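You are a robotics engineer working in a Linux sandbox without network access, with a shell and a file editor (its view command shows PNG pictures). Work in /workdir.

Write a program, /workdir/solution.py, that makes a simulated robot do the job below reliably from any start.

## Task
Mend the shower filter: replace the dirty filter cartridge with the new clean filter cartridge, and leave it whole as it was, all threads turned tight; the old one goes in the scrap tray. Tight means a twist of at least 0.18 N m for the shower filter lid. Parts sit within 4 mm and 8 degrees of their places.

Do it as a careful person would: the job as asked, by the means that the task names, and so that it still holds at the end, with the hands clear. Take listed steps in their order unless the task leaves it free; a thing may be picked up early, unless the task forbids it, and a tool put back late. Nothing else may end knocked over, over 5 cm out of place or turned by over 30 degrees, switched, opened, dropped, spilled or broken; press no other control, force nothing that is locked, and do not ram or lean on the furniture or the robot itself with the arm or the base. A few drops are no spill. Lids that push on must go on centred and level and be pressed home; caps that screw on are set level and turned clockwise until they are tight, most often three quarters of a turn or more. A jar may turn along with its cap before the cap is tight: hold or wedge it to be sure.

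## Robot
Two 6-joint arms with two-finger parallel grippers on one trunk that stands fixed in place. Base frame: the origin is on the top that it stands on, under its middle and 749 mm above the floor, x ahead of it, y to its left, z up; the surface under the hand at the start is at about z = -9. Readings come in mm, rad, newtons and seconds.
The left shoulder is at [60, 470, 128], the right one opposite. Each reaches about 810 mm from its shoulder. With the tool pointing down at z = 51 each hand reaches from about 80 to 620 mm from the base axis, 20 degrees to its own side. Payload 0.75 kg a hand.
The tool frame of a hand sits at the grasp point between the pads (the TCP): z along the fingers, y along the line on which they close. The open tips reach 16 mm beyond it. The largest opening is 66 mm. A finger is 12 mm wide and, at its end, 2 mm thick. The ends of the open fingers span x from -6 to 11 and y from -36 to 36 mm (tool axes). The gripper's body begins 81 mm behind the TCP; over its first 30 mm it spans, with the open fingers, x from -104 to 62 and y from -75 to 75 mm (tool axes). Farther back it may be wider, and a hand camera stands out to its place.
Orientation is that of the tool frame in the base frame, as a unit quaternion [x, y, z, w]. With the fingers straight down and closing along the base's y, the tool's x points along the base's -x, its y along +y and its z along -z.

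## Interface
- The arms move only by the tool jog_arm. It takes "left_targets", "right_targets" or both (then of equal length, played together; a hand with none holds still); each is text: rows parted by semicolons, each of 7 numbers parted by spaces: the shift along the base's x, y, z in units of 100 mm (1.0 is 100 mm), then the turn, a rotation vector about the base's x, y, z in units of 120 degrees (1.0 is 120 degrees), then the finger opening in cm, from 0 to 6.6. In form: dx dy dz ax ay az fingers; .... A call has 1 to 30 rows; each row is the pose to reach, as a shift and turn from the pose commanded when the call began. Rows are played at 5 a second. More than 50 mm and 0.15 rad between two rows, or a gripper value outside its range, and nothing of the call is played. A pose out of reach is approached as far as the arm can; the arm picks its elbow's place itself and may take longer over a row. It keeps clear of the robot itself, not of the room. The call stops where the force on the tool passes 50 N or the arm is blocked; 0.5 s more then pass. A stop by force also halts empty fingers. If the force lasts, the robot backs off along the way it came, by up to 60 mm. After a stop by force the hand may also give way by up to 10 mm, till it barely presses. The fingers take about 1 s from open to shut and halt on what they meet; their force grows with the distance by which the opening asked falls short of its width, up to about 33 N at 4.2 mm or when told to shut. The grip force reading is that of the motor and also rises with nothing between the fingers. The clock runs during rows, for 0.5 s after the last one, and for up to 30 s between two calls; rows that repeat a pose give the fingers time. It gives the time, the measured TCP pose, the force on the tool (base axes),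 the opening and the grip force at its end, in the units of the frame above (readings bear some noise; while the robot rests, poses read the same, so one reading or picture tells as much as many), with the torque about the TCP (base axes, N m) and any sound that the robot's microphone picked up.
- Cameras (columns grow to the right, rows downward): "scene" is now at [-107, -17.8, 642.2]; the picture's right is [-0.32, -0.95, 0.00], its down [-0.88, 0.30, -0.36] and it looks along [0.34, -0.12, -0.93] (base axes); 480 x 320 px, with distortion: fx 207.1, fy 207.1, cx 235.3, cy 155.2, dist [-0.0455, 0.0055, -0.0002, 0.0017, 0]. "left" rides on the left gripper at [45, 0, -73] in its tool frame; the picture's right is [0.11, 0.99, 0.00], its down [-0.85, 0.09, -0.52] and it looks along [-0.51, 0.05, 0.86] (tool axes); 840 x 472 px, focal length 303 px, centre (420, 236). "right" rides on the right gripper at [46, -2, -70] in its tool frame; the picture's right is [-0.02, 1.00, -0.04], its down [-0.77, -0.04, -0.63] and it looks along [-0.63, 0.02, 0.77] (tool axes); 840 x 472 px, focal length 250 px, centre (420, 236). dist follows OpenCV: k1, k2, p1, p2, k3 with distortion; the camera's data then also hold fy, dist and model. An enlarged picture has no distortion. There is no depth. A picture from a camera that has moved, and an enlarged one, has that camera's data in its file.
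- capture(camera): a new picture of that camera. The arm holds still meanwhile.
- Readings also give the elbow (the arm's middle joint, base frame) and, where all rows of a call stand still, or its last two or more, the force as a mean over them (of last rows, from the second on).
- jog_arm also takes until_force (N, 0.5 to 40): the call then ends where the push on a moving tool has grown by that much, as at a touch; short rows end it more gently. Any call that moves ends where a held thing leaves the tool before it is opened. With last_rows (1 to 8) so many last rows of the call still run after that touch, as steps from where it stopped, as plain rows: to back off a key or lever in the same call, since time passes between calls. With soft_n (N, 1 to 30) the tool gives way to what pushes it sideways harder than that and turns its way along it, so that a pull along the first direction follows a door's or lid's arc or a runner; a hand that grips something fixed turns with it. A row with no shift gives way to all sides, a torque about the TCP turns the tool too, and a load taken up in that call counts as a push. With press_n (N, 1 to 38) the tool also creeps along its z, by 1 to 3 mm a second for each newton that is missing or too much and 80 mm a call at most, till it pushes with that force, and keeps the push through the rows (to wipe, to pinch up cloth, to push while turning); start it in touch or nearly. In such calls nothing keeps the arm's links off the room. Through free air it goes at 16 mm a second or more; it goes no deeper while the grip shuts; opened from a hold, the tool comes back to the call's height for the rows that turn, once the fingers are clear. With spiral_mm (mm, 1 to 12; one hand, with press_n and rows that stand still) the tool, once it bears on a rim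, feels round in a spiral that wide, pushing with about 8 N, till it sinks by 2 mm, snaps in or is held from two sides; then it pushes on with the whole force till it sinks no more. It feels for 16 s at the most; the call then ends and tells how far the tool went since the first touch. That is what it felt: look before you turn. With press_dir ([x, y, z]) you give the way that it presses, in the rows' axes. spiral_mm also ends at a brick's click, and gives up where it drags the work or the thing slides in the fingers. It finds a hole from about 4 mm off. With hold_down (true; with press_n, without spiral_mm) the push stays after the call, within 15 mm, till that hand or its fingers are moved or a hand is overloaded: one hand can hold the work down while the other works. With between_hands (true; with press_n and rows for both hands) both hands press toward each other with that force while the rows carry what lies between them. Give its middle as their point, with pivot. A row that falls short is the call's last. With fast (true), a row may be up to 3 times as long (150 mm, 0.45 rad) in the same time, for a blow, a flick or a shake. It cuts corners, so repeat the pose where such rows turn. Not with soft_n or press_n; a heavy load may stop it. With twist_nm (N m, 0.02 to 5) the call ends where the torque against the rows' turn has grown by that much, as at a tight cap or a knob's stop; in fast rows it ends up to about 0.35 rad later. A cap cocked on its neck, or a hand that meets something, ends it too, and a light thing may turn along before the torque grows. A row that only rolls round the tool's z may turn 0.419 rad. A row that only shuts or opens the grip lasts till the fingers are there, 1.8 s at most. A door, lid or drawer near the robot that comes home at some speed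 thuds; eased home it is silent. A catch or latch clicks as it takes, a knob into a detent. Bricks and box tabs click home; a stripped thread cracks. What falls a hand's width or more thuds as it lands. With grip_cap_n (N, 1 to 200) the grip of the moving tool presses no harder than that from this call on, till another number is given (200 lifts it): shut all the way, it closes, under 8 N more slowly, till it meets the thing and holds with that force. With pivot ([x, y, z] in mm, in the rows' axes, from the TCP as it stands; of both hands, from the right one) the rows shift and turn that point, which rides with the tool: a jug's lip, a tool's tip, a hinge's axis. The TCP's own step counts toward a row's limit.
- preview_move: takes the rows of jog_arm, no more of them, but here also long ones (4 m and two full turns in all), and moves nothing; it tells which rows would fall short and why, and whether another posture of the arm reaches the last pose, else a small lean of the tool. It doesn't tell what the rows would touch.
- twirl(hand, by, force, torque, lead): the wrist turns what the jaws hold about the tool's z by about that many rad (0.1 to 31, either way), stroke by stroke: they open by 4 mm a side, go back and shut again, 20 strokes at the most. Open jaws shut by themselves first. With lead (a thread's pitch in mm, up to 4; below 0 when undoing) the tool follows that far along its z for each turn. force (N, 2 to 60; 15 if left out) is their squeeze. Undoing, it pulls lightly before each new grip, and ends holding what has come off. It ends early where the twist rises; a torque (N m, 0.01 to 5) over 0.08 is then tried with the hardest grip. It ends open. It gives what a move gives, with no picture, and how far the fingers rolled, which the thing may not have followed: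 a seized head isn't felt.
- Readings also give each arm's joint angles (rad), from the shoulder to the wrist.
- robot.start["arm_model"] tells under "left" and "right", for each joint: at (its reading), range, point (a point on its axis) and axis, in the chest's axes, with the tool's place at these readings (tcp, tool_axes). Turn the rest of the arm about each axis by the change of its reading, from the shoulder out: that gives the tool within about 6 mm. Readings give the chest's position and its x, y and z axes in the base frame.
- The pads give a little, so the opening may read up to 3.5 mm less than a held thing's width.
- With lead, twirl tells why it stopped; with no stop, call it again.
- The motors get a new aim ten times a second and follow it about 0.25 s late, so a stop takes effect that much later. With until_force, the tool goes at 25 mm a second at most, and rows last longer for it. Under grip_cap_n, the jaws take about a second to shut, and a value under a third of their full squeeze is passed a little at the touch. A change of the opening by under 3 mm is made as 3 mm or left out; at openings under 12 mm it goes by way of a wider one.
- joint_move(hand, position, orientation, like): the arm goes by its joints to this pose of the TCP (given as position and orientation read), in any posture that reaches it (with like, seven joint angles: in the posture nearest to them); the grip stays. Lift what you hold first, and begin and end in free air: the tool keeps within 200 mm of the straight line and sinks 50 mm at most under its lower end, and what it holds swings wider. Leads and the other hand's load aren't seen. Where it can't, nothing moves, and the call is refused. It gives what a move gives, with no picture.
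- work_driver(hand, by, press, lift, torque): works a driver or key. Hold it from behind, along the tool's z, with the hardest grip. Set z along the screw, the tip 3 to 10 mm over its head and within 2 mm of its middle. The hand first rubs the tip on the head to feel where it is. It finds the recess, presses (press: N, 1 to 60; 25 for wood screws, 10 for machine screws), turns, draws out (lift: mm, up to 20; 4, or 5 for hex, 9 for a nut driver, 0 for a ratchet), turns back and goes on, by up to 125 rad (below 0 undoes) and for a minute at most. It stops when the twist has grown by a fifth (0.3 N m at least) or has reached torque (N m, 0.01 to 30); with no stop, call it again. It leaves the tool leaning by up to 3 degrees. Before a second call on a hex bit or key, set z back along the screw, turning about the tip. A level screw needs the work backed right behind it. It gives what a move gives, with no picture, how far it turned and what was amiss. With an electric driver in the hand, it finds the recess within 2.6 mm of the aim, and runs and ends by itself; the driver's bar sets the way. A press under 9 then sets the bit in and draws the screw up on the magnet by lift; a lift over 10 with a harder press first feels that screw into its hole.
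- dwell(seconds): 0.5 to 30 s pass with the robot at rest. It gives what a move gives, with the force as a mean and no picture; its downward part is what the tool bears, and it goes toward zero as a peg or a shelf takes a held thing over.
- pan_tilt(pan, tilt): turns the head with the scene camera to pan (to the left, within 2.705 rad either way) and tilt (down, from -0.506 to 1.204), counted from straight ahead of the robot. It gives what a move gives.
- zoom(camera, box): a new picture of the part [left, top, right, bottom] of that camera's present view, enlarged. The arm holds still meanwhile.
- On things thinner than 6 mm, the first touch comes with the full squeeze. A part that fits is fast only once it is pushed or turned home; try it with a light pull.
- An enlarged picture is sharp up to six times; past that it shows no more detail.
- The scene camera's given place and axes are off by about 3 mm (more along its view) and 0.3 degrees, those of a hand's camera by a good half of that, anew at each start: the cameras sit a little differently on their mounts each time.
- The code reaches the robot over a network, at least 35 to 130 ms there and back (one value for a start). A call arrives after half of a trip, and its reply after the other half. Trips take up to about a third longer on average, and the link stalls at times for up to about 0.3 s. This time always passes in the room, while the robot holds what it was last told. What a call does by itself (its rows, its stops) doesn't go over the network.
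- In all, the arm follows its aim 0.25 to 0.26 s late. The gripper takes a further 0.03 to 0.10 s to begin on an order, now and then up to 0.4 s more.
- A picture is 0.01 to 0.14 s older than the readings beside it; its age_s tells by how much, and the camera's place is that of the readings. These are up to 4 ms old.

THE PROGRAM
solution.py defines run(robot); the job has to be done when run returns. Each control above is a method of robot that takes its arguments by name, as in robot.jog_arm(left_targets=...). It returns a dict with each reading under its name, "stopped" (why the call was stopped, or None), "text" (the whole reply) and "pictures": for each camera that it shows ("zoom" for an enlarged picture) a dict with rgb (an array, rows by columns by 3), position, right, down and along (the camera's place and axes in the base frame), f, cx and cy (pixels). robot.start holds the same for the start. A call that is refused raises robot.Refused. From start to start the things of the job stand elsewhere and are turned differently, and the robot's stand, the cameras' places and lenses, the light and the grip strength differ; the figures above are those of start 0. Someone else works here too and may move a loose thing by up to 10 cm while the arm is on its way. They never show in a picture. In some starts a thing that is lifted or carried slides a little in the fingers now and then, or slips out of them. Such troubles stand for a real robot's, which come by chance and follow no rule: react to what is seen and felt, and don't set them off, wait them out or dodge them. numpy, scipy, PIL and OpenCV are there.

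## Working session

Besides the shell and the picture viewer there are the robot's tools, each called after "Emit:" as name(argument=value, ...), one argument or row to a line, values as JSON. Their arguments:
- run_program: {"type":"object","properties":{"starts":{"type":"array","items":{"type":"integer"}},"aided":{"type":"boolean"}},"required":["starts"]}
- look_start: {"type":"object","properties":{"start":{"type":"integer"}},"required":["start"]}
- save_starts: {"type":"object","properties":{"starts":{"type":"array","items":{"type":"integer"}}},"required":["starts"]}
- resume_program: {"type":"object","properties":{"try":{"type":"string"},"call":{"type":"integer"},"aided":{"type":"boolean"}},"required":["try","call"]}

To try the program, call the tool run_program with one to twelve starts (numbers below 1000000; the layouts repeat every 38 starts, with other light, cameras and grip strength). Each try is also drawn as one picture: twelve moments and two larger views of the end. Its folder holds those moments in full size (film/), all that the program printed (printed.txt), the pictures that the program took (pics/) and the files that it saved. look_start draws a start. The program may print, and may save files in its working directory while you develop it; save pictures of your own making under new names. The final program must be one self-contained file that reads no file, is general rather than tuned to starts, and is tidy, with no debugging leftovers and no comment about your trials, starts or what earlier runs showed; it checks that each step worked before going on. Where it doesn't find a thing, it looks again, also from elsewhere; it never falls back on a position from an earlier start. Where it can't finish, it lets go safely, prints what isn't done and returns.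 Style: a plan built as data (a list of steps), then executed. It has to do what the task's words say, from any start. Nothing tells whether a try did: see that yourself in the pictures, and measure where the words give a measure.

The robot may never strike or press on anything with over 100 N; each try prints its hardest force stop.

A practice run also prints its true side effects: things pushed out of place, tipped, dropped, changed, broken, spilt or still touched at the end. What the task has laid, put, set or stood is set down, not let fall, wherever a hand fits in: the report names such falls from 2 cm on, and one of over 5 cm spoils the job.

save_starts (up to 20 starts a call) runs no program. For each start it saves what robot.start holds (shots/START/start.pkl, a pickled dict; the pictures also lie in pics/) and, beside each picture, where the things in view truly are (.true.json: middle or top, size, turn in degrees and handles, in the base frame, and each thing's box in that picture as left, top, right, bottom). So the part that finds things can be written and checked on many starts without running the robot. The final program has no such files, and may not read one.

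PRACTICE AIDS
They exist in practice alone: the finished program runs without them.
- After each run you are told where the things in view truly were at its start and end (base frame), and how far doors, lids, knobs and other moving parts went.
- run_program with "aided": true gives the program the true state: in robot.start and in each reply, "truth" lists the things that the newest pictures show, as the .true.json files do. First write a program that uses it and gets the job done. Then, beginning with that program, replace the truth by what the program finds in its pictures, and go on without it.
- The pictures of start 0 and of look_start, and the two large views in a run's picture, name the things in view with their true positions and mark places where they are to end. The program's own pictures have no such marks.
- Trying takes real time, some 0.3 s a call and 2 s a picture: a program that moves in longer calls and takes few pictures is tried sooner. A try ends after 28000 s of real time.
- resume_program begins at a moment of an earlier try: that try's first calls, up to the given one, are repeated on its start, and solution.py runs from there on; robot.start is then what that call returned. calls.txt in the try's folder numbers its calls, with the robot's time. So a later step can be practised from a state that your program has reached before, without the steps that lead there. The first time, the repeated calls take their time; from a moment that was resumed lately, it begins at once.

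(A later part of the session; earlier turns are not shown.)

```bash
cd /workdir && wc -l src/*.py && cat dev/mk.sh && cat src/h_job.py
```

```text
   248 src/a_kin.py
   121 src/b_parts.py
   161 src/c_view.py
   115 src/d_calib.py
   214 src/e_arm.py
   343 src/f_scene.py
   313 src/g_plan.py
   192 src/h_job.py
   362 src/i_repair.py
    56 src/y_run.py
  2125 total
#!/bin/sh
cd /workdir; cat src/[a-y]_*.py dev/spy.py dev/$1.py > solution.py; python3 -m py_compile solution.py
# ----------------------------------------------------------------- handling

TILTS = (0, 15, 30, 45)                     # of the fingers against a standing part, in degrees
LYING_TILTS = (-50, -60, -40, -70, 60, 70)


class Handler:
    """Moves the arms about, and parts from place to place."""

    def __init__(self, robot):
        self.rig = Rig(robot)
        self.arms, self.calibration = self.rig.arms, self.rig.calibration
        self.scene = Scene(self.rig)
        self.planner = Planner(self.scene)
        self.at_work = []       # the arms whose fingers are round a part

    # -- moving

    def travel(self, arm, goal, margin=18.0):
        """Go to a pose by a clear way, and by another one if the robot refuses that."""
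        planner = self.planner
        for _ in range(5):
            path = planner.route(arm, goal, margin) or planner.route(arm, goal, margin * planner.caution / 2)
            if path is None:
                break
            with contextlib.suppress(Refusal):
                for joints in path:
                    arm.glide(joints)
                return
        raise NoRoom(f"the {arm.side} arm has no clear way")

    @staticmethod
    def rest_pose(arm):
        azimuth = 0.3 * INWARD[arm.side]
        return Pose(SHOULDER[arm.side] + 250 * heading(azimuth) + 190 * UP, tool_axes(azimuth, 90))

    def park(self, arm):
        self.withdraw(arm)
        if arm.pose.gap(self.rest_pose(arm))[0] > 40:
            self.travel(arm, self.rest_pose(arm))

    def release(self, arm):
        if arm.opening == 0:
            arm.fingers(float(np.clip(arm.width + 20, opening_for(LID), WIDE_OPEN)))

    def withdraw(self, arm, distance=STAND_OFF):
        """Ease off, open the fingers and draw them back."""
        if arm in self.at_work:
            arm.bear()
            self.release(arm)
            self.at_work.remove(arm)
            arm.line(arm.pose.backed(distance), step=8.0)

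    # -- looking

    def look_from_all_round(self, sees, what):
        """Call sees(camera) from one viewpoint after another until it succeeds."""
        if sees("scene"):
            return
        for arm, swing in itertools.product(self.arms.values(), (0.5, 1.0)):
            azimuth = swing * INWARD[arm.side]
            lookout = Pose(SHOULDER[arm.side] + 330 * heading(azimuth) + 130 * UP, tool_axes(azimuth, 75))
            if self.planner.route(arm, lookout):
                self.travel(arm, lookout)
                seen = sees(arm.side)
                self.park(arm)
                if seen or sees("scene"):
                    return
        raise Trouble(f"the {what} is not to be seen")

    def find_lost_parts(self):
        for part in self.scene.lost_parts():
            self.look_from_all_round(functools.partial(self.scene.find, part=part), part.name)

    def look_round(self, arm):
        """Before a hand closes in: make sure that nothing near it has been moved."""
        below = arm.pose.p - np.outer(np.arange(0, 250, 25), UP)
        if any(solid.distance(below).min() < 90 for solid in self.scene.review()):
            raise Trouble("something has been moved")

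    def look_past_load(self, arm, part):
        """Look at a part under the hand, from the side if it is hidden from above."""
        if not self.scene.sight(arm.side, part):
            over = arm.pose
            asides = (over.shifted(over.R @ (0, sideways, -125) * [1, 1, 0]) for sideways in (-55, 55, 0))
            self.travel(arm, next((pose for pose in asides if self.planner.route(arm, pose)), over))
            self.scene.expect(arm.side, part)
            self.travel(arm, over)

    # -- taking and leaving

    def shut_on(self, arm, width, what):
        arm.fingers(0.0)
        if not -5.5 < arm.width - width * self.calibration.scale < 2.5:
            raise Trouble(f"the fingers did not shut on the {what}")

    def reach_for(self, arm, part, tilt, azimuth):
        """Bring the open fingers round a part's top, looking again on the way."""
        def grip():
            body = self.scene.body(part)
            return stance(grip_on(body, tilt), body, azimuth)

        arm.fingers(opening_for(part.shape))
        self.travel(arm, grip().backed(STAND_OFF))
        self.look_round(arm)
        self.scene.expect(arm.side, part)
        arm.settle(grip().backed(STAND_OFF - 15), 1.5, height_within=3.0)
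        self.scene.expect(arm.side, part)
        self.at_work.append(arm)
        arm.settle(grip())

    def lift(self, part):
        """Raise a held part clear of what it stands in."""
        arm = part.hand
        arm.line(arm.pose.shifted(self.planner.headroom(self.scene.body(part)) * UP), step=6.0)
        self.scene.check_grip(part)

    def pick(self, part, transfer):
        arm, other = transfer.arm, self.arms[OTHER[transfer.arm.side]]
        if other not in self.at_work:
            self.park(other)
        self.reach_for(arm, part, transfer.tilt, transfer.azimuth)
        self.shut_on(arm, grip_width(part.shape), part.name)
        body = self.scene.body(part).moved(arm.pose.inverse())
        self.scene.note(part, body=replace(body, foot=body.foot * [1, 0, 1], axis=unit(body.axis * [1, 0, 1])), hand=arm)
        self.lift(part)

    @staticmethod
    def poised(part, foot, azimuth):
        """The tool's pose at which a held part stands upright on this point."""
        return stance(part.body, replace(part.body, foot=foot, axis=UP), azimuth)

    def carry(self, part, arrivals):
        """Carry a held part to just over the first (place, azimuth) that there is a way to, and give that pair."""
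        for place, azimuth in itertools.islice(arrivals, 4):
            rise = self.planner.headroom(replace(part.body, foot=place, axis=UP))
            with contextlib.suppress(NoRoom):
                self.travel(part.hand, self.poised(part, place + rise * UP, azimuth))
                self.scene.check_grip(part)
                self.look_round(part.hand)
                return place, azimuth
        raise NoRoom(f"there is no way to put the {part.name} down as it is held")

    def lower(self, part, level):
        """Lower a held part as if to a little under this level. Gives how far over the level it comes to rest."""
        part.hand.bear((level - 6 - self.scene.body(part).foot[2]) * UP)
        return self.scene.body(part).foot[2] - level

    def set_down(self, part, places):
        """Stand a held part on one of these places, on the table or in the tray."""
        arm, scene = part.hand, self.scene
        place, azimuth = self.carry(part, self.planner.arrivals(part, places))
        arm.settle(self.poised(part, place + 8 * UP, azimuth), 1.5, part.body.foot, 3.0)
        if self.lower(part, place[2]) < -3:
            self.lower(part, place[2] - 5)
        scene.check_grip(part)
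        body = scene.body(part)
        if body.foot[2] > place[2] + 12 or degrees_between(body.axis, UP) > 8:
            raise Trouble(f"the {part.name} does not stand on its place")
        scene.note_standing(part, body.foot)
        self.withdraw(arm)
        scene.expect(arm.side, part)

    def set_aside(self, part):
        """Stand a held part on the nearest free spot, out of the other arm's way."""
        other = self.arms[OTHER[part.hand.side]]
        self.set_down(part, self.planner.spots(part, self.scene.body(part).foot, other.sweep(other.pose, STAND_OFF)))

    def shift(self, part, places, tilts):
        """Stand a part on the first of the places that an arm can bring it to."""
        transfer = self.planner.transfer(part, places, tilts if self.scene.body(part).axis[2] > 0.5 else LYING_TILTS)
        if transfer is None:
            raise NoRoom(f"no arm can move the {part.name}")
        self.pick(part, transfer)
        self.set_down(part, places)

    def make_ready(self, part, places, tilts, sides=SIDES, keep_free=()):
        """Stand the part up and bring it within reach, if need be. Gives the transfer to one of the places."""
        def transfer(start):
            return self.planner.transfer(part, places, tilts, start, sides, keep_free) if start.axis[2] > 0.5 else None

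        body = self.scene.body(part)
        if transfer(body) is None:
            spots = (spot for spot in self.planner.spots(part, (body.foot + places[0]) / 2, keep_free)[:200:2]
                     if transfer(replace(body, foot=spot, axis=UP)))
            self.shift(part, list(itertools.islice(spots, 25)), TILTS)
        found = transfer(self.scene.body(part))
        if found is None:
            raise NoRoom(f"the {part.name} is out of reach")
        return found
```

```bash
cd /workdir && cat src/i_repair.py src/y_run.py
```

```text
# -------------------------------------------------------------- the repair

THREAD_PITCH = 2.0
FEWEST_TURNS, MOST_TURNS = 2.1, 7.0     # to undo or do up the thread
TIGHT_TWIST = 0.18      # N m
FULL_TURN = 2 * math.pi


class Repair(Handler):
    """The steps of the repair, and the skills that the lid's thread calls for."""

    def __init__(self, robot):
        super().__init__(robot)
        self.calibrated = []    # the sides that are
        self.hold = None        # how the housing is being held
        self.home = None        # the site where the filter stood before it was moved for room
        self.idle_twists = []   # what the wrist reads as it turns in free air
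        self.tight = False
        self.inspected = False

    # -- holding and turning

    def holder_room(self, hold, distance=STAND_OFF):
        return hold.holder.sweep(side_grip(self.scene.body(self.scene.housing), hold.axes), distance)

    def make_room(self):
        """Move a loose part, or else the filter, so that both hands can get at the filter."""
        scene, planner, housing = self.scene, self.planner, self.scene.body(self.scene.housing)
        for part in (scene.clean, scene.lid):
            hold = None if part.fitted else planner.hold(housing.foot, but=(part,))
            if hold:
                return self.shift(part, planner.spots(part, scene.body(part).foot, self.holder_room(hold))[:40], TILTS)
        spots = (spot for spot in planner.spots(scene.housing, housing.foot, room=15)
                 if all(planner.hold(spot + 8 * heading(angle)) for angle in (0, 2.1, 4.2)))
        self.home = self.home or scene.housing.site
        self.shift(scene.housing, list(itertools.islice(spots, 3)), (0,))

    def plan_hold(self):
        scene = self.scene
        hold = self.hold or self.planner.hold(scene.body(scene.housing).foot)
        if hold is None:
            self.make_room()
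            hold = self.planner.hold(scene.body(scene.housing).foot)
        if hold is None:
            raise NoRoom("there is no room to hold the filter")
        return hold

    def hold_housing(self, hold):
        arm, scene = hold.holder, self.scene

        def grip():
            return side_grip(scene.body(scene.housing), hold.axes)

        if self.hold:
            return
        self.park(hold.turner)
        arm.fingers(WIDE_OPEN)
        self.travel(arm, grip().backed(STAND_OFF).shifted(30 * UP))
        self.look_round(arm)
        scene.expect(arm.side, scene.housing)
        arm.settle(grip().backed(STAND_OFF - 5), 1.5, height_within=2.5)
        scene.expect(arm.side, scene.housing)
        self.at_work.append(arm)
        arm.settle(grip(), 1.3)
        self.shut_on(arm, 2 * WALL_R, "housing")
        arm.bear(-3 * UP)
        self.hold = hold
        scene.note_standing(scene.housing, scene.body(scene.housing).foot)
        scene.expect(arm.side, scene.housing)

    def release_housing(self):
        arm, scene, self.hold = self.hold.holder, self.scene, None
        self.withdraw(arm)
        scene.note_standing(scene.housing, scene.body(scene.housing).foot)
        scene.expect(arm.side, scene.housing)

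    def roll_to(self, arm, azimuth):
        """The roll that takes the hand, over the lid, to this azimuth."""
        joints = arm.solve(lid_grip(self.scene.body(self.scene.lid), azimuth))
        if joints is None:
            raise Trouble("the lid is out of reach")
        return joints[5] - arm.joints[5]

    def look_down_on_housing(self, arm, azimuth):
        """Where the housing stands, as this arm finds it from the posture in which it turns the lid."""
        scene = self.scene
        closed = replace(scene.body(scene.housing), shape=CLOSED_FILTER)
        arm.fingers(opening_for(LID))
        self.travel(arm, lid_grip(closed, azimuth).backed(STAND_OFF))
        scene.expect(arm.side, scene.housing)
        return scene.body(scene.housing)

    def grip_lid(self, hold, azimuth):
        """Grip the lid on the housing anew, at this azimuth."""
        arm, scene = hold.turner, self.scene
        lid = scene.body(scene.lid)
        if arm in self.at_work:
            gripped = arm.pose.apply(PAD)
            self.withdraw(arm, max(lid.top[2] - gripped[2], 0) + 16)
            arm.fingers(opening_for(LID))
            arm.roll(self.roll_to(arm, azimuth))
            self.idle_twists.append(arm.twist)
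            lid = replace(lid, foot=np.r_[gripped[:2], lid.foot[2]])
        else:
            self.look_down_on_housing(arm, azimuth)
            lid = scene.body(scene.lid)
            arm.line(lid_grip(lid, azimuth).backed(18))
        view, fit = scene.glance(arm.side, scene.housing, lid, 8.0)
        if fit is None:
            raise Trouble("the lid is not where it was left")
        lid = fit.body.moved(view.to_camera.inverse())
        if degrees_between(lid.axis, UP) > 8:
            scene.note(scene.lid, body=lid)
            raise Trouble("the lid sits askew")
        lid = replace(lid, foot=lid.top - LID_H * lid.scale * UP, axis=UP)
        scene.lid.raised = (lid.foot - scene.body(scene.housing).foot)[2] / lid.scale
        self.at_work.append(arm)
        arm.settle(lid_grip(lid, azimuth), 0.7 if hold.wide else 1.0)
        if hold.wide:
            arm.fingers(WIDE_OPEN)
            arm.settle(lid_grip(lid, azimuth, True), 2.0)
        self.shut_on(arm, 2 * (LID_R if hold.wide else NIPPLE_R), "lid")

    def twist(self, arm):
        """The twist that the turning hand puts on the lid, without the wrist's own friction."""
        return arm.twist - np.mean([0.1, *self.idle_twists])

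    def stroke(self, hold, azimuth):
        """Turn the gripped lid along its thread, to this azimuth or till it stalls.
        Gives the turns made, and whether it stalled."""
        arm, lid = hold.turner, self.scene.body(self.scene.lid)
        angle = self.roll_to(arm, azimuth)
        centring = (lid.top - arm.pose.apply(PAD)) * [1, 1, 0]
        arm.bear(0.5 * centring + (0.5 if angle < 0 else -2.5) * UP)
        pieces = max(1, math.ceil(abs(angle) / 0.8))
        for count in range(1, pieces + 1):
            arm.roll(angle / pieces, -THREAD_PITCH * angle / pieces / FULL_TURN)
            if self.twist(arm) > 1.1 * TIGHT_TWIST:
                return abs(angle) * count / pieces / FULL_TURN, True
        return abs(angle) / FULL_TURN, False

    def wring(self, hold):
        """Turn the gripped lid on in short steps. Gives the twist that it has held out against."""
        step, count, repeats = (0.015, 60, 2) if hold.wide else (0.07, 8, 3)
        twists = [0.0] * repeats
        for _ in range(min(count, int((hold.most - hold.least) / step))):
            hold.turner.roll(step)
            twists = sorted([*twists, self.twist(hold.turner)])[1:]
            if twists[0] > 2 * TIGHT_TWIST:
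                break
        return twists[0]

    def comes_off(self, hold):
        """Try the gripped lid with a light pull."""
        def span():
            return hold.turner.pose.p[2] - hold.holder.pose.p[2]

        start, before = hold.turner.pose, span()
        hold.turner.bear(11 * UP)
        if span() > before + 5:
            return True
        hold.turner.line(start, touching=True)
        return False

    def unscrew(self, hold):
        """Turn the lid off its thread and lift it."""
        lid, turns, stalls = self.scene.lid, 0.0, 0
        self.grip_lid(hold, hold.least)
        stuck_below = min(lid.raised + 1, LID_SEAT + 4)
        while True:
            made, stalled = self.stroke(hold, hold.most)
            turns, stalls = turns + made, stalls + stalled
            if (stalled or turns > FEWEST_TURNS) and self.comes_off(hold):
                break
            if stalls > 4 or turns > MOST_TURNS:
                raise Trouble("the lid does not come off")
            if stalled and stalls > 1 or turns - made > 1.3 and lid.raised < stuck_below:
                self.loosen(self.planner.widened(hold))
            self.grip_lid(hold, hold.least)
        self.scene.note(lid, body=grip_on(self.scene.body(lid)), hand=hold.turner)
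        self.lift(lid)

    def loosen(self, hold):
        self.grip_lid(hold, hold.least)
        self.stroke(hold, min(hold.most, hold.least + 1.5))

    def screw_down(self, hold):
        """Turn the gripped lid down till it stalls or sinks no further. Gives the twist that it holds out against."""
        turns, turns_when_down = 0.0, 0.0
        while turns < MOST_TURNS and turns_when_down < 1.5:
            made, stalled = self.stroke(hold, hold.least)
            turns += made
            turns_when_down += made * (self.scene.lid.raised < LID_SEAT + 1)
            self.grip_lid(hold, hold.most)
            twist = self.wring(hold) if stalled else 0.0
            if twist > TIGHT_TWIST:
                return twist
        return 0.0

    # -- the steps

    def survey(self):
        scene = self.scene
        for arm in self.arms.values():
            arm.glide(arm.solve(self.rest_pose(arm)))
        self.rig.turn_head(0.0, 1.2)
        scene.map_table(scene.view("scene", WORKSPACE))
        self.find_lost_parts()
        self.look_from_all_round(lambda camera: scene.find_tray(scene.view(camera, WORKSPACE)), "scrap tray")

    def calibrate(self):
        """Look at the filter with each hand from several postures, as unlike as can be."""
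        scene = self.scene
        for side in SIDES[len(self.calibrated):]:
            arm, postures, looks = self.arms[side], [], 0
            while looks < 5 and len(postures) < 8:
                pose = self.planner.viewpoint(arm, scene.body(scene.housing).middle, 135 if looks else 180, postures)
                if pose is None:
                    break
                self.travel(arm, pose, 30.0)
                postures.append(arm.joints)
                scene.review()
                looks += scene.sight(side, scene.housing, unmoved=True)
            self.park(arm)
            if postures and not looks:
                raise Trouble(f"the {side} camera has not seen the filter")
            self.calibrated.append(side)

    def take_lid_off(self):
        lid, hold = self.scene.lid, self.plan_hold()
        self.hold_housing(hold)
        if lid.fitted:
            self.unscrew(hold)
        else:
            self.pick(lid, Transfer(hold.turner, 0, (hold.least + hold.most) / 2))
        self.set_aside(lid)
        self.release_housing()

    def scrap_dirty_cartridge(self):
        scene = self.scene
        places = [scene.ground(scene.tray.pose.p + offset) for offset in around(18)]
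        self.pick(scene.dirty, self.make_ready(scene.dirty, places, TILTS))
        self.set_down(scene.dirty, places)

    def fit_clean_cartridge(self):
        scene, part = self.scene, self.scene.clean
        seats = [scene.body(scene.housing).at(FLOOR_H)]
        self.pick(part, self.make_ready(part, seats, TILTS))
        arm, azimuth = part.hand, self.carry(part, self.planner.arrivals(part, seats))[1]
        self.look_past_load(arm, scene.housing)
        housing = scene.body(scene.housing)
        arm.settle(self.poised(part, housing.top + 6 * UP, azimuth), 1.0, part.body.foot, 2.5)
        if self.lower(part, housing.top[2] - 5) > 2:
            raise Trouble("the cartridge has met the housing's rim")
        arm.settle(self.poised(part, housing.at(FLOOR_H + 20), azimuth), 1.3, part.body.foot, 3.0)
        scene.check_grip(part)
        if self.lower(part, housing.at(FLOOR_H)[2]) > 3:
            raise Trouble("the cartridge does not go down into its seat")
        scene.note(part, True, FLOOR_H)
        self.withdraw(arm)
        scene.expect(arm.side, scene.housing)

    def put_lid_on(self):
        scene, hold = self.scene, self.plan_hold()
        arm, lid = hold.turner, scene.lid
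        transfer = self.make_ready(lid, [scene.body(scene.housing).at(HOUSING_H)], (0,), (arm.side,),
                                   self.holder_room(hold, 0))
        self.hold_housing(hold)
        rim = self.look_down_on_housing(arm, hold.most).at(HOUSING_H)
        self.pick(lid, transfer)
        self.carry(lid, [(rim, hold.most)])
        on_rim = rim[2]
        for offset in around(1.8, 3.5):
            arm.settle(self.poised(lid, rim + offset + 4 * UP, hold.most), 0.6, lid.body.foot, 2.0)
            self.lower(lid, rim[2] - 5)
            scene.check_grip(lid)
            on_rim = max(on_rim, scene.body(lid).foot[2])
            if scene.body(lid).foot[2] < on_rim - 2.7:
                return scene.note(lid, True, HOUSING_H - 4.5)
        raise Trouble("the lid does not go over the housing's neck")

    def tighten_lid(self):
        lid, hold = self.scene.lid, self.plan_hold()
        self.hold_housing(hold)
        if hold.turner not in self.at_work:
            self.grip_lid(hold, hold.most)
        twist = self.screw_down(hold)
        if twist < 1.7 * TIGHT_TWIST and lid.raised < LID_SEAT + 3:
            hold = self.planner.widened(hold)
            self.grip_lid(hold, hold.most)
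            twist = max(twist, self.wring(hold))
        self.release(hold.turner)
        self.withdraw(hold.turner)
        self.release_housing()
        if lid.raised > LID_SEAT + 1.5:
            self.take_lid_off()
            raise Trouble("the lid had jammed short of its seat")
        if twist < 1.2 * TIGHT_TWIST:
            raise Trouble("the lid does not come tight")
        self.tight = True

    def put_filter_back(self):
        scene = self.scene
        home = self.calibration.standing(CLOSED_FILTER, self.home)
        if self.planner.clearance([Solid.rod(home.at(10), home.top, home.radius)],
                                  scene.solids(but=(scene.housing,)) + [scene.tray]) > 0:
            self.shift(scene.housing, [home.foot], (0,))
        self.home = None

    def inspect(self):
        self.clear_hands()
        self.scene.review()
        self.scene.expect("scene", self.scene.housing)
        self.inspected = True

    def lid_is_off(self):
        return not self.planner.is_on_housing(self.scene.body(self.scene.lid))

    def dirty_is_scrapped(self):
        body = self.scene.body(self.scene.dirty)
        return self.scene.in_tray(body.foot) and self.scene.in_tray(body.middle)

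    # -- getting over troubles

    def empty_hands(self):
        for part in self.scene.parts:
            if part.hand:
                self.lift(part)
                self.set_aside(part)

    def clear_hands(self):
        self.hold = None
        for arm in self.at_work[::-1]:
            self.withdraw(arm)
        for arm in sorted(self.arms.values(), key=lambda arm: -arm.pose.p[2]):
            self.park(arm)

    def recover(self):
        """Bring the hands to rest, empty, and find out where everything is."""
        if self.scene.tray is not None:
            self.empty_hands()
            for part in self.scene.lost_parts():
                self.scene.find("scene", part)
            self.clear_hands()
            self.scene.review()
            self.find_lost_parts()

    def ground_load(self):
        """Lower what is still held until it rests on whatever is under it."""
        for part in self.scene.parts:
            if part.hand:
                for _ in range(25):
                    if self.lower(part, self.scene.body(part).foot[2] - 6) > 0:
                        break
                self.scene.note(part)

    def give_up(self):
        for action in (self.empty_hands, self.ground_load, self.clear_hands):
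            with contextlib.suppress(Trouble):
                action()


# ---------------------------------------------------------------- the plan

TRIES = 8       # for each step


@dataclass(frozen=True)
class Step:
    aim: str
    act: Callable
    is_done: Callable


PLAN = [
    Step("find the filter, the clean cartridge and the scrap tray", Repair.survey,
         lambda job: job.scene.tray is not None),
    Step("calibrate both arms on the filter", Repair.calibrate,
         lambda job: len(job.calibrated) == len(SIDES)),
    Step("unscrew the lid and stand it aside", Repair.take_lid_off,
         lambda job: job.lid_is_off() or job.scene.clean.fitted and job.scene.lid.fitted),
    Step("put the dirty cartridge in the scrap tray", Repair.scrap_dirty_cartridge,
         Repair.dirty_is_scrapped),
    Step("seat the clean cartridge in the housing", Repair.fit_clean_cartridge,
         lambda job: job.scene.clean.fitted),
    Step("set the lid level on its thread", Repair.put_lid_on,
         lambda job: job.scene.lid.fitted),
    Step("turn the lid tight", Repair.tighten_lid,
         lambda job: job.tight),
    Step("stand the filter back where it was", Repair.put_filter_back,
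         lambda job: job.home is None),
    Step("clear the hands and look the work over", Repair.inspect,
         lambda job: job.inspected),
]


def run(robot):
    """Work on the first step that isn't done, until all are or one has failed too often."""
    job, tries = Repair(robot), collections.Counter()
    step, troubled = PLAN[0], False
    while tries[step] < TRIES:
        try:
            if troubled or job.scene.lost_parts():
                job.recover()
            step, troubled = next((step for step in PLAN if not step.is_done(job)), None), False
            if step is None:
                print("Done: the clean cartridge is in, the lid is tight and the dirty cartridge is in the tray.")
                return
            step.act(job)
            job.planner.caution = 1.0
        except Trouble as trouble:
            print(f"While trying to {step.aim}: {trouble}.")
            troubled = True
            if isinstance(trouble, NoRoom):
                job.planner.caution = max(0.3, 0.65 * job.planner.caution)
        tries[step] += 1
    job.give_up()
    print("Not done: " + "; ".join(left.aim for left in PLAN[PLAN.index(step):]) + ".")
```

```bash
cd /workdir && cat src/f_scene.py
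```

```text
# --------------------------------------------------------------- the scene

ROBOT_BODY = [Solid.rod((0, 0, -20), (0, 0, 20), 57), Solid.rod((0, 0, 20), (-80, 0, 380), 28),
              *(Solid.box(BASE, (-120, 155), (sign * 365, sign * 575), (-20, 25)) for sign in (-1, 1)),
              *(Solid.rod((60, sign * 470, 25), (60, sign * 470, 165), 85) for sign in (-1, 1))]
CELL = 3.0
MAP = lattice(np.arange(-120, 520, CELL), np.arange(-480, 480, CELL))
WORKSPACE = lattice((-80, 480), (-400, 400))
TRAY_FLOOR, TRAY_RIM = 4.0, 32.0
LEAST_FIT, FAIR_FIT, SURE_FIT = 0.38, 0.48, 0.58
STRAY = 100.0   # how far a thing may have been moved


def on_map(layer, points):
    """A layer over MAP, read at these points."""
    cells = (np.asarray(points)[..., 1::-1] - MAP[0, 0, 1::-1]) / CELL
    return sample(layer.astype(np.float32), cells[(None,) * (3 - cells.ndim)]).reshape(cells.shape[:-1])


def biggest_patch(mask, worth=True):
    labels = cv2.connectedComponents(mask.astype(np.uint8))[1]
    return mask & (labels == np.bincount(labels[mask & worth], minlength=1).argmax())


def broad_parts(mask, width):
    disc = cv2.getStructuringElement(cv2.MORPH_ELLIPSE, (int(width / CELL) | 1,) * 2)
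    return cv2.morphologyEx(mask.astype(np.uint8), cv2.MORPH_OPEN, disc) > 0


@dataclass(eq=False)
class Part:
    """A part and its whereabouts: at a site, in the housing, lying, in a hand, or unknown."""
    name: str
    shape: Shape
    fitted: bool = False    # it sits in or on the housing
    raised: float = 0.0     # height of its foot over the table, at scale 1
    site: slice = None      # the calibration's site where it stands
    body: Body = None       # how it lies, or how it sits in the tool's frame
    hand: Arm = None
    last_seen: Body = None  # where it was before it was lost

    @property
    def known(self):
        return self.fitted or self.site is not None or self.body is not None

    @property
    def zone(self):
        """Where it may be while it is lost."""
        body = self.last_seen
        return Solid.rod(body.middle - 500 * UP, body.middle + body.shape.height / 2 * UP, STRAY + body.radius)


class Scene:
    """What is where, as the cameras show it."""

    def __init__(self, rig):
        self.rig, self.calibration = rig, rig.calibration
        self.housing = Part("filter", CLOSED_FILTER)
        self.lid = Part("lid", LID, True, LID_SEAT)
        self.dirty = Part("dirty cartridge", CARTRIDGE, True, FLOOR_H)
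        self.clean = Part("clean cartridge", CARTRIDGE)
        self.parts = (self.housing, self.clean, self.dirty, self.lid)
        self.inland = None      # over MAP: the distance to the end of the free table top
        self.tray = None
        self.boards = []

    def body(self, part):
        if not self.whole(part).known:
            raise Trouble(f"the {self.whole(part).name} has to be found again")
        if part.body is not None:
            return part.body.moved(part.hand.pose) if part.hand else part.body
        body = self.calibration.standing(part.shape, self.whole(part).site, part.raised)
        if part.shape is CLOSED_FILTER:
            return replace(body, play=(self.lid.raised - LID_SEAT) * body.scale)
        return body

    def whole(self, part):
        return self.housing if part.fitted else part

    def note(self, part, fitted=False, raised=0.0, site=None, body=None, hand=None):
        """Record a part's new whereabouts."""
        part.fitted, part.raised, part.site, part.body, part.hand = fitted, raised, site, body, hand
        self.housing.shape = (CLOSED_FILTER if self.lid.fitted else
                              OPEN_FILTER if self.clean.fitted or self.dirty.fitted else EMPTY_HOUSING)

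    def note_standing(self, part, foot):
        self.note(part, raised=TRAY_FLOOR * self.in_tray(foot), site=self.calibration.new_site(foot))

    def lose(self, part):
        part.last_seen = self.body(part)
        self.note(part)

    def in_tray(self, point, margin=0.0):
        return bool(self.tray and np.all(np.abs(self.tray.pose.inverse().apply(point))[:2]
                                         < self.tray.half[:2] - margin))

    def ground(self, point):
        """The point of the table or of the tray's floor under this one."""
        return np.r_[point[:2], self.calibration.table + TRAY_FLOOR * self.in_tray(point)]

    def loose_parts(self):
        return [part for part in self.parts if part.known and not (part.fitted or part.hand)]

    def lost_parts(self):
        return [part for part in self.parts if not part.known]

    def solids(self, but=()):
        """Everything that stands on the table, bar the tray."""
        return ROBOT_BODY + self.boards + [solid for part in self.loose_parts() if part not in but
                                           for solid in self.body(part).solids()]

    def tray_walls(self):
        if self.tray is None:
            return []
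        x, y, z = self.tray.half
        return [Solid.box(self.tray.pose, *spans, (-z, z)) for sign in (-1, 1)
                for spans in (((sign * x, sign * (x - 10)), (-y, y)), ((-x, x), (sign * y, sign * (y - 10))))]

    def view(self, camera, points, margin=0.0, of=None):
        """A new picture that knows what may hide the part it is taken of."""
        view = self.rig.picture(camera, points, margin)
        view.to_camera = self.calibration.camera_pose(view).inverse()
        solids = self.solids(but=(of,)) + (self.tray_walls() if of else [])
        for side, arm in self.rig.arms.items():
            solids += arm.solids()[len(LINK_BOXES):-1] if side == camera else arm.solids()
        for part in self.parts:
            solids += self.body(part).solids() if part.hand and part is not of else []
        view.blockers = [solid.moved(view.to_camera) for solid in solids]
        return view

    def glance(self, camera, part, body, reach):
        """Look for the part some `reach` mm around this body. Gives the view and the fit, if it is a good one."""
        view = self.view(camera, [body.foot, body.top], body.radius + reach + 6, part)
        fit = view.search(body.moved(view.to_camera), reach)
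        if fit and fit.quality < SURE_FIT:
            fit = best_fit([fit, view.search(fit.body, 4), view.search(body.moved(view.to_camera), reach + 14)])
        return view, fit if fit and fit.quality > LEAST_FIT else None

    def sight(self, camera, part, unmoved=False):
        """Look at a part near where it should be, and learn from it; tells whether it is there.
        A part known to be unmoved ties this sighting to the one before, which calibrates the more."""
        part, calibration = self.whole(part), self.calibration
        body = self.body(part)
        view, fit = self.glance(camera, part, body, min(60, 8 + 2.5 * calibration.doubt(self.rig.lens(camera), body)))
        if fit is None:
            return False
        if part.body is not None:
            found = fit.body.moved(view.to_camera.inverse())
            if fit.quality < FAIR_FIT or degrees_between(found.axis, body.axis) > 20:
                return False
            part.body = found
            return True
        sighting = Sighting(camera, view.joints, view.read_pose, fit, part.site, part.raised)
        if not unmoved or calibration.surprise(sighting) > 5:
            sighting.site = calibration.new_site(body.foot)
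            if calibration.surprise(sighting) > 9:
                return False
        part.site = sighting.site
        calibration.add(sighting)
        if part.shape is CLOSED_FILTER and fit.play_sd < 0.7:
            self.lid.raised = LID_SEAT + fit.body.play / fit.body.scale
        return True

    def expect(self, camera, part):
        if not self.sight(camera, part):
            self.lose(self.whole(part))
            raise Trouble(f"the {part.name} is not where it was")

    def check_grip(self, part):
        """Measure how a held part sits in the fingers."""
        arm, body = part.hand, self.body(part)
        if arm.width < 8:
            self.lose(part)
            raise Trouble(f"the {part.name} has left the fingers")
        view = self.view(arm.side, [body.foot, body.top], body.radius + 25, part)
        to_camera = view.to_camera @ arm.pose
        fit = view.refit(part.body, to_camera)
        if fit and fit.quality > LEAST_FIT:
            part.body = fit.body.moved(to_camera.inverse())

    def contrast(self, view, height=0.0):
        """Over MAP: -1 where the bare table shows, 1 where something else does, 0 where nothing shows."""
        points = view.to_camera.apply(MAP + (self.calibration.table + height) * UP)
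        shown = view.shows(points)
        colour = sample(cv2.GaussianBlur(view.rgb, (0, 0), 1.2), view.pixels(points)) + 4
        colour /= colour.sum(2, keepdims=True)
        if self.tray is None:
            table = shown & (np.abs(MAP[..., 0] - 90) < 90) & (np.abs(MAP[..., 1]) < 300)
        else:
            table = shown & (self.inland > 10) & (self.tray.distance(MAP) > 20)
        if table.sum() < 500:
            return np.zeros(shown.shape)
        bare = np.median(colour[table], 0)
        return shown * np.sign(np.linalg.norm(colour - bare, axis=2) - 0.02 - 0.17 * length(bare - 1 / 3))

    def map_table(self, view):
        """Find the table's top, and a board that leans on it."""
        contrast = self.contrast(view)
        bare = biggest_patch(broad_parts(contrast < 0, 15))
        if not bare.any():
            raise Trouble("the table is not in sight")
        hull = cv2.convexHull(np.argwhere(bare.T).astype(np.int32))
        top = cv2.fillConvexPoly(np.zeros(bare.shape, np.uint8), hull, 1) > 0
        covered = broad_parts(contrast > 0, 80)
        labels = cv2.connectedComponents(covered.astype(np.uint8))[1]
        outlying = covered & np.isin(labels, np.flatnonzero(np.bincount(labels[covered], minlength=1) * CELL ** 2 > 3e4))
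        outlying |= covered & np.isin(labels, labels[-1])
        board = biggest_patch(outlying, top)
        self.boards = []
        if broad_parts(board & top, 45).any():
            rim = MAP[board & (cv2.dilate(bare.astype(np.uint8), np.ones((5, 5))) > 0)]
            normals = np.array([heading(angle) for angle in np.radians(np.arange(360))])
            depths = rim @ normals.T - np.percentile(MAP[board][::7] @ normals.T, 2, axis=0)
            best = (np.abs(depths) < 8).sum(0).argmax()
            foot = rim[np.abs(depths[:, best]) < 8]
            frame = Pose(foot.mean(0) + self.calibration.table * UP, about(2, math.radians(best)))
            ends = (foot - frame.p) @ frame.R[:, 1]
            leaning = Pose(frame.p, frame.R @ about(1, math.radians(28)))
            self.boards = [Solid.box(leaning, (-4, 170), (ends.min() - 40, ends.max() + 40), (0, 340))]
            top &= ~board
        self.inland = CELL * cv2.distanceTransform(np.pad(top, 1).astype(np.uint8), cv2.DIST_L2, 5)[1:-1, 1:-1]

    def find_tray(self, view):
        """Lay a rectangle on what is not bare table; tells whether the tray was seen."""
        signs = np.minimum(self.contrast(view), self.contrast(view, TRAY_RIM - 4)) * (self.inland > 0) - 0.1
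        sizes = ([np.round(2 * self.tray.half[:2] / CELL).astype(int)] if self.tray else
                 [(a, b) for a in range(39, 64, 2) for b in range(33, a + 1, 2) if b > 0.7 * a])
        sheet = lattice(*[np.arange(-480, 480, CELL)] * 2)
        best = (-math.inf,)
        for yaw in np.radians(np.arange(0, 180, 4)):
            points = Pose(WORKSPACE.mean((0, 1)), about(2, yaw)).apply(sheet)
            turned = on_map(signs, points)
            for size in sizes:
                sums = cv2.boxFilter(turned, -1, (int(size[1]), int(size[0])), normalize=False)
                if sums.max() > best[0]:
                    best = sums.max(), size, yaw, points.reshape(-1, 3)[sums.argmax()]
        score, size, yaw, middle = best
        if score < (0.3 if self.tray else 0.65) * size[0] * size[1]:
            return False
        level = (self.calibration.table + TRAY_RIM / 2) * UP
        self.tray = Solid(Pose(middle + level, about(2, yaw)), np.r_[np.array(size) * CELL, TRAY_RIM] / 2)
        return True

    def tray_has_moved(self, view):
        """Whether bare table shows where the tray stood."""
        inside = replace(self.tray, half=self.tray.half + 100 * UP).distance(MAP) < -5
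        bare = np.minimum(self.contrast(view), self.contrast(view, TRAY_RIM - 4)) < 0
        return broad_parts(bare & inside, 9).sum() > 0.06 * inside.sum()

    def looks_dirty(self, view, body):
        """Whether a cartridge's pleats are brown."""
        facing = unit(np.cross(body.axis, np.cross(body.axis, body.middle))) * body.radius
        points = np.array([[body.at(height) + turn(swing * body.axis) @ facing for height in range(68, 86, 2)]
                           for swing in (-0.6, -0.3, 0, 0.3, 0.6)])
        red, green, blue = sample(view.rgb, view.pixels(points)).mean((0, 1))
        return red > 1.3 * green and red > 1.6 * blue

    def find(self, camera, part):
        """Search the table for a part, standing or lying; tells whether it was found."""
        self.note(part)
        was_aloft = part.last_seen and part.last_seen.foot[2] > self.calibration.table + FLOOR_H / 2
        if was_aloft and self.housing.site is not None and self.find_in_housing(camera, part):
            return True
        view = self.view(camera, WORKSPACE, of=part)
        edges, others = view.edge_field(1.0 if camera == "scene" else 2.5), self.solids()
        scales = [self.calibration.scale] if self.calibration.sightings else [0.92, 0.97, 1.03, 1.08]
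        shifts = lattice(*[np.arange(-21, 22, 3)] * 2).reshape(-1, 3) @ view.to_camera.R.T
        cells = MAP[::15, ::15][cv2.dilate(self.inland, np.ones((15, 15)))[::15, ::15] > 0]
        lying = [heading(angle) for angle in np.radians(np.arange(0, 180 if part.shape is CARTRIDGE else 360, 10))]
        for axes in ([UP], lying)[:1 if part is self.housing else 2]:
            found = [view.scan(edges, [Body(part.shape, self.ground(cell) + (1 - axis[2]) * scale * part.shape.radius * UP,
                                            axis, scale).moved(view.to_camera)
                                       for axis in axes for scale in scales], shifts) for cell in cells]
            bodies = []
            for _, seen in sorted((pair for pair in found if pair[0] > 0.25), key=lambda pair: -pair[0]):
                body = seen.moved(view.to_camera.inverse())
                if (on_map(self.inland, body.middle) > 0 and all(length(body.foot - other.foot) > 10 for other in bodies)
                        and min(solid.distance(body.middle[None])[0] for solid in others) > 8):
                    bodies.append(body)
            likeness = {body: self.likeness(camera, part, body) for body in bodies[:3 if len(axes) == 1 else 5]}
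            best = max(likeness, key=likeness.get, default=None)
            if best and likeness[best] > FAIR_FIT and self.adopt(camera, part, best):
                return True
        return False

    def likeness(self, camera, part, body):
        """Take a close look at what may be the part."""
        view, fit = self.glance(camera, part, body, 8.0)
        if fit is None or part.shape is CARTRIDGE and self.looks_dirty(view, fit.body) != (part is self.dirty):
            return 0.0
        return fit.quality

    def adopt(self, camera, part, body):
        """Take this body for the part; tells whether that holds up."""
        if body.axis[2] < 0.5:
            self.note(part, body=body)
            return True
        self.calibration.x[Calibration.SCALE] = body.scale
        self.note_standing(part, body.foot)
        if not self.sight(camera, part):
            self.note(part)
        return part.known

    def find_in_housing(self, camera, part):
        """Look whether the part sits in or on the housing, and note how."""
        if self.lid.fitted or part.shape is CARTRIDGE and self.housing.shape is not EMPTY_HOUSING:
            return False
        housing = self.body(self.housing)
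        seat = FLOOR_H if part.shape is CARTRIDGE else HOUSING_H - 4
        self.note(part, True, seat)
        view, fit = self.glance(camera, self.housing, self.body(self.housing), 8.0)
        self.note(part)
        view.blockers += [solid.moved(view.to_camera) for solid in housing.solids()]
        view.blockers.append(Solid.rod(housing.foot, housing.at(COLLAR_LOW), housing.radius).moved(view.to_camera))
        upper = view.search(replace(housing, shape=part.shape, foot=housing.at(seat)).moved(view.to_camera), 16)
        if upper is None or upper.quality < SURE_FIT:
            return False
        if fit and length(view.pixels(fit.body.top) - view.pixels(upper.body.top)) < 2 * view.f / fit.body.top[2]:
            self.note(part, True, (FLOOR_H if part.shape is CARTRIDGE else LID_SEAT) + fit.body.play / housing.scale)
        elif part is self.lid:
            self.note(part, body=upper.body.moved(view.to_camera.inverse()))
        return part.known

    def review(self):
        """Look whether things are where they were, and follow those that are not.
        Gives solids at the places that have changed."""
        view, tray, changed = self.view("scene", WORKSPACE), self.tray, []
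        if self.tray_has_moved(view) and self.find_tray(view) and self.tray.pose.gap(tray.pose)[0] > 8:
            changed += [tray, self.tray]
        arms = [solid for arm in self.rig.arms.values() for solid in arm.solids()]
        edges = view.edge_field(1.0)
        shifts = lattice(*[np.arange(-4, 5, 2)] * 2).reshape(-1, 3) @ view.to_camera.R.T
        for part in self.loose_parts():
            view.blockers = [solid.moved(view.to_camera) for solid in arms + self.solids(but=(part,))]
            body = self.body(part).moved(view.to_camera)
            shown = view.shows(body.outline(ORIGIN)[0]).mean()
            if shown > 0.8 and view.scan(edges, [body], shifts)[0] < 0.3 and not self.sight("scene", part):
                changed += self.body(part).solids()
                self.lose(part)
                if self.find("scene", part):
                    changed += self.body(part).solids()
        return changed
```

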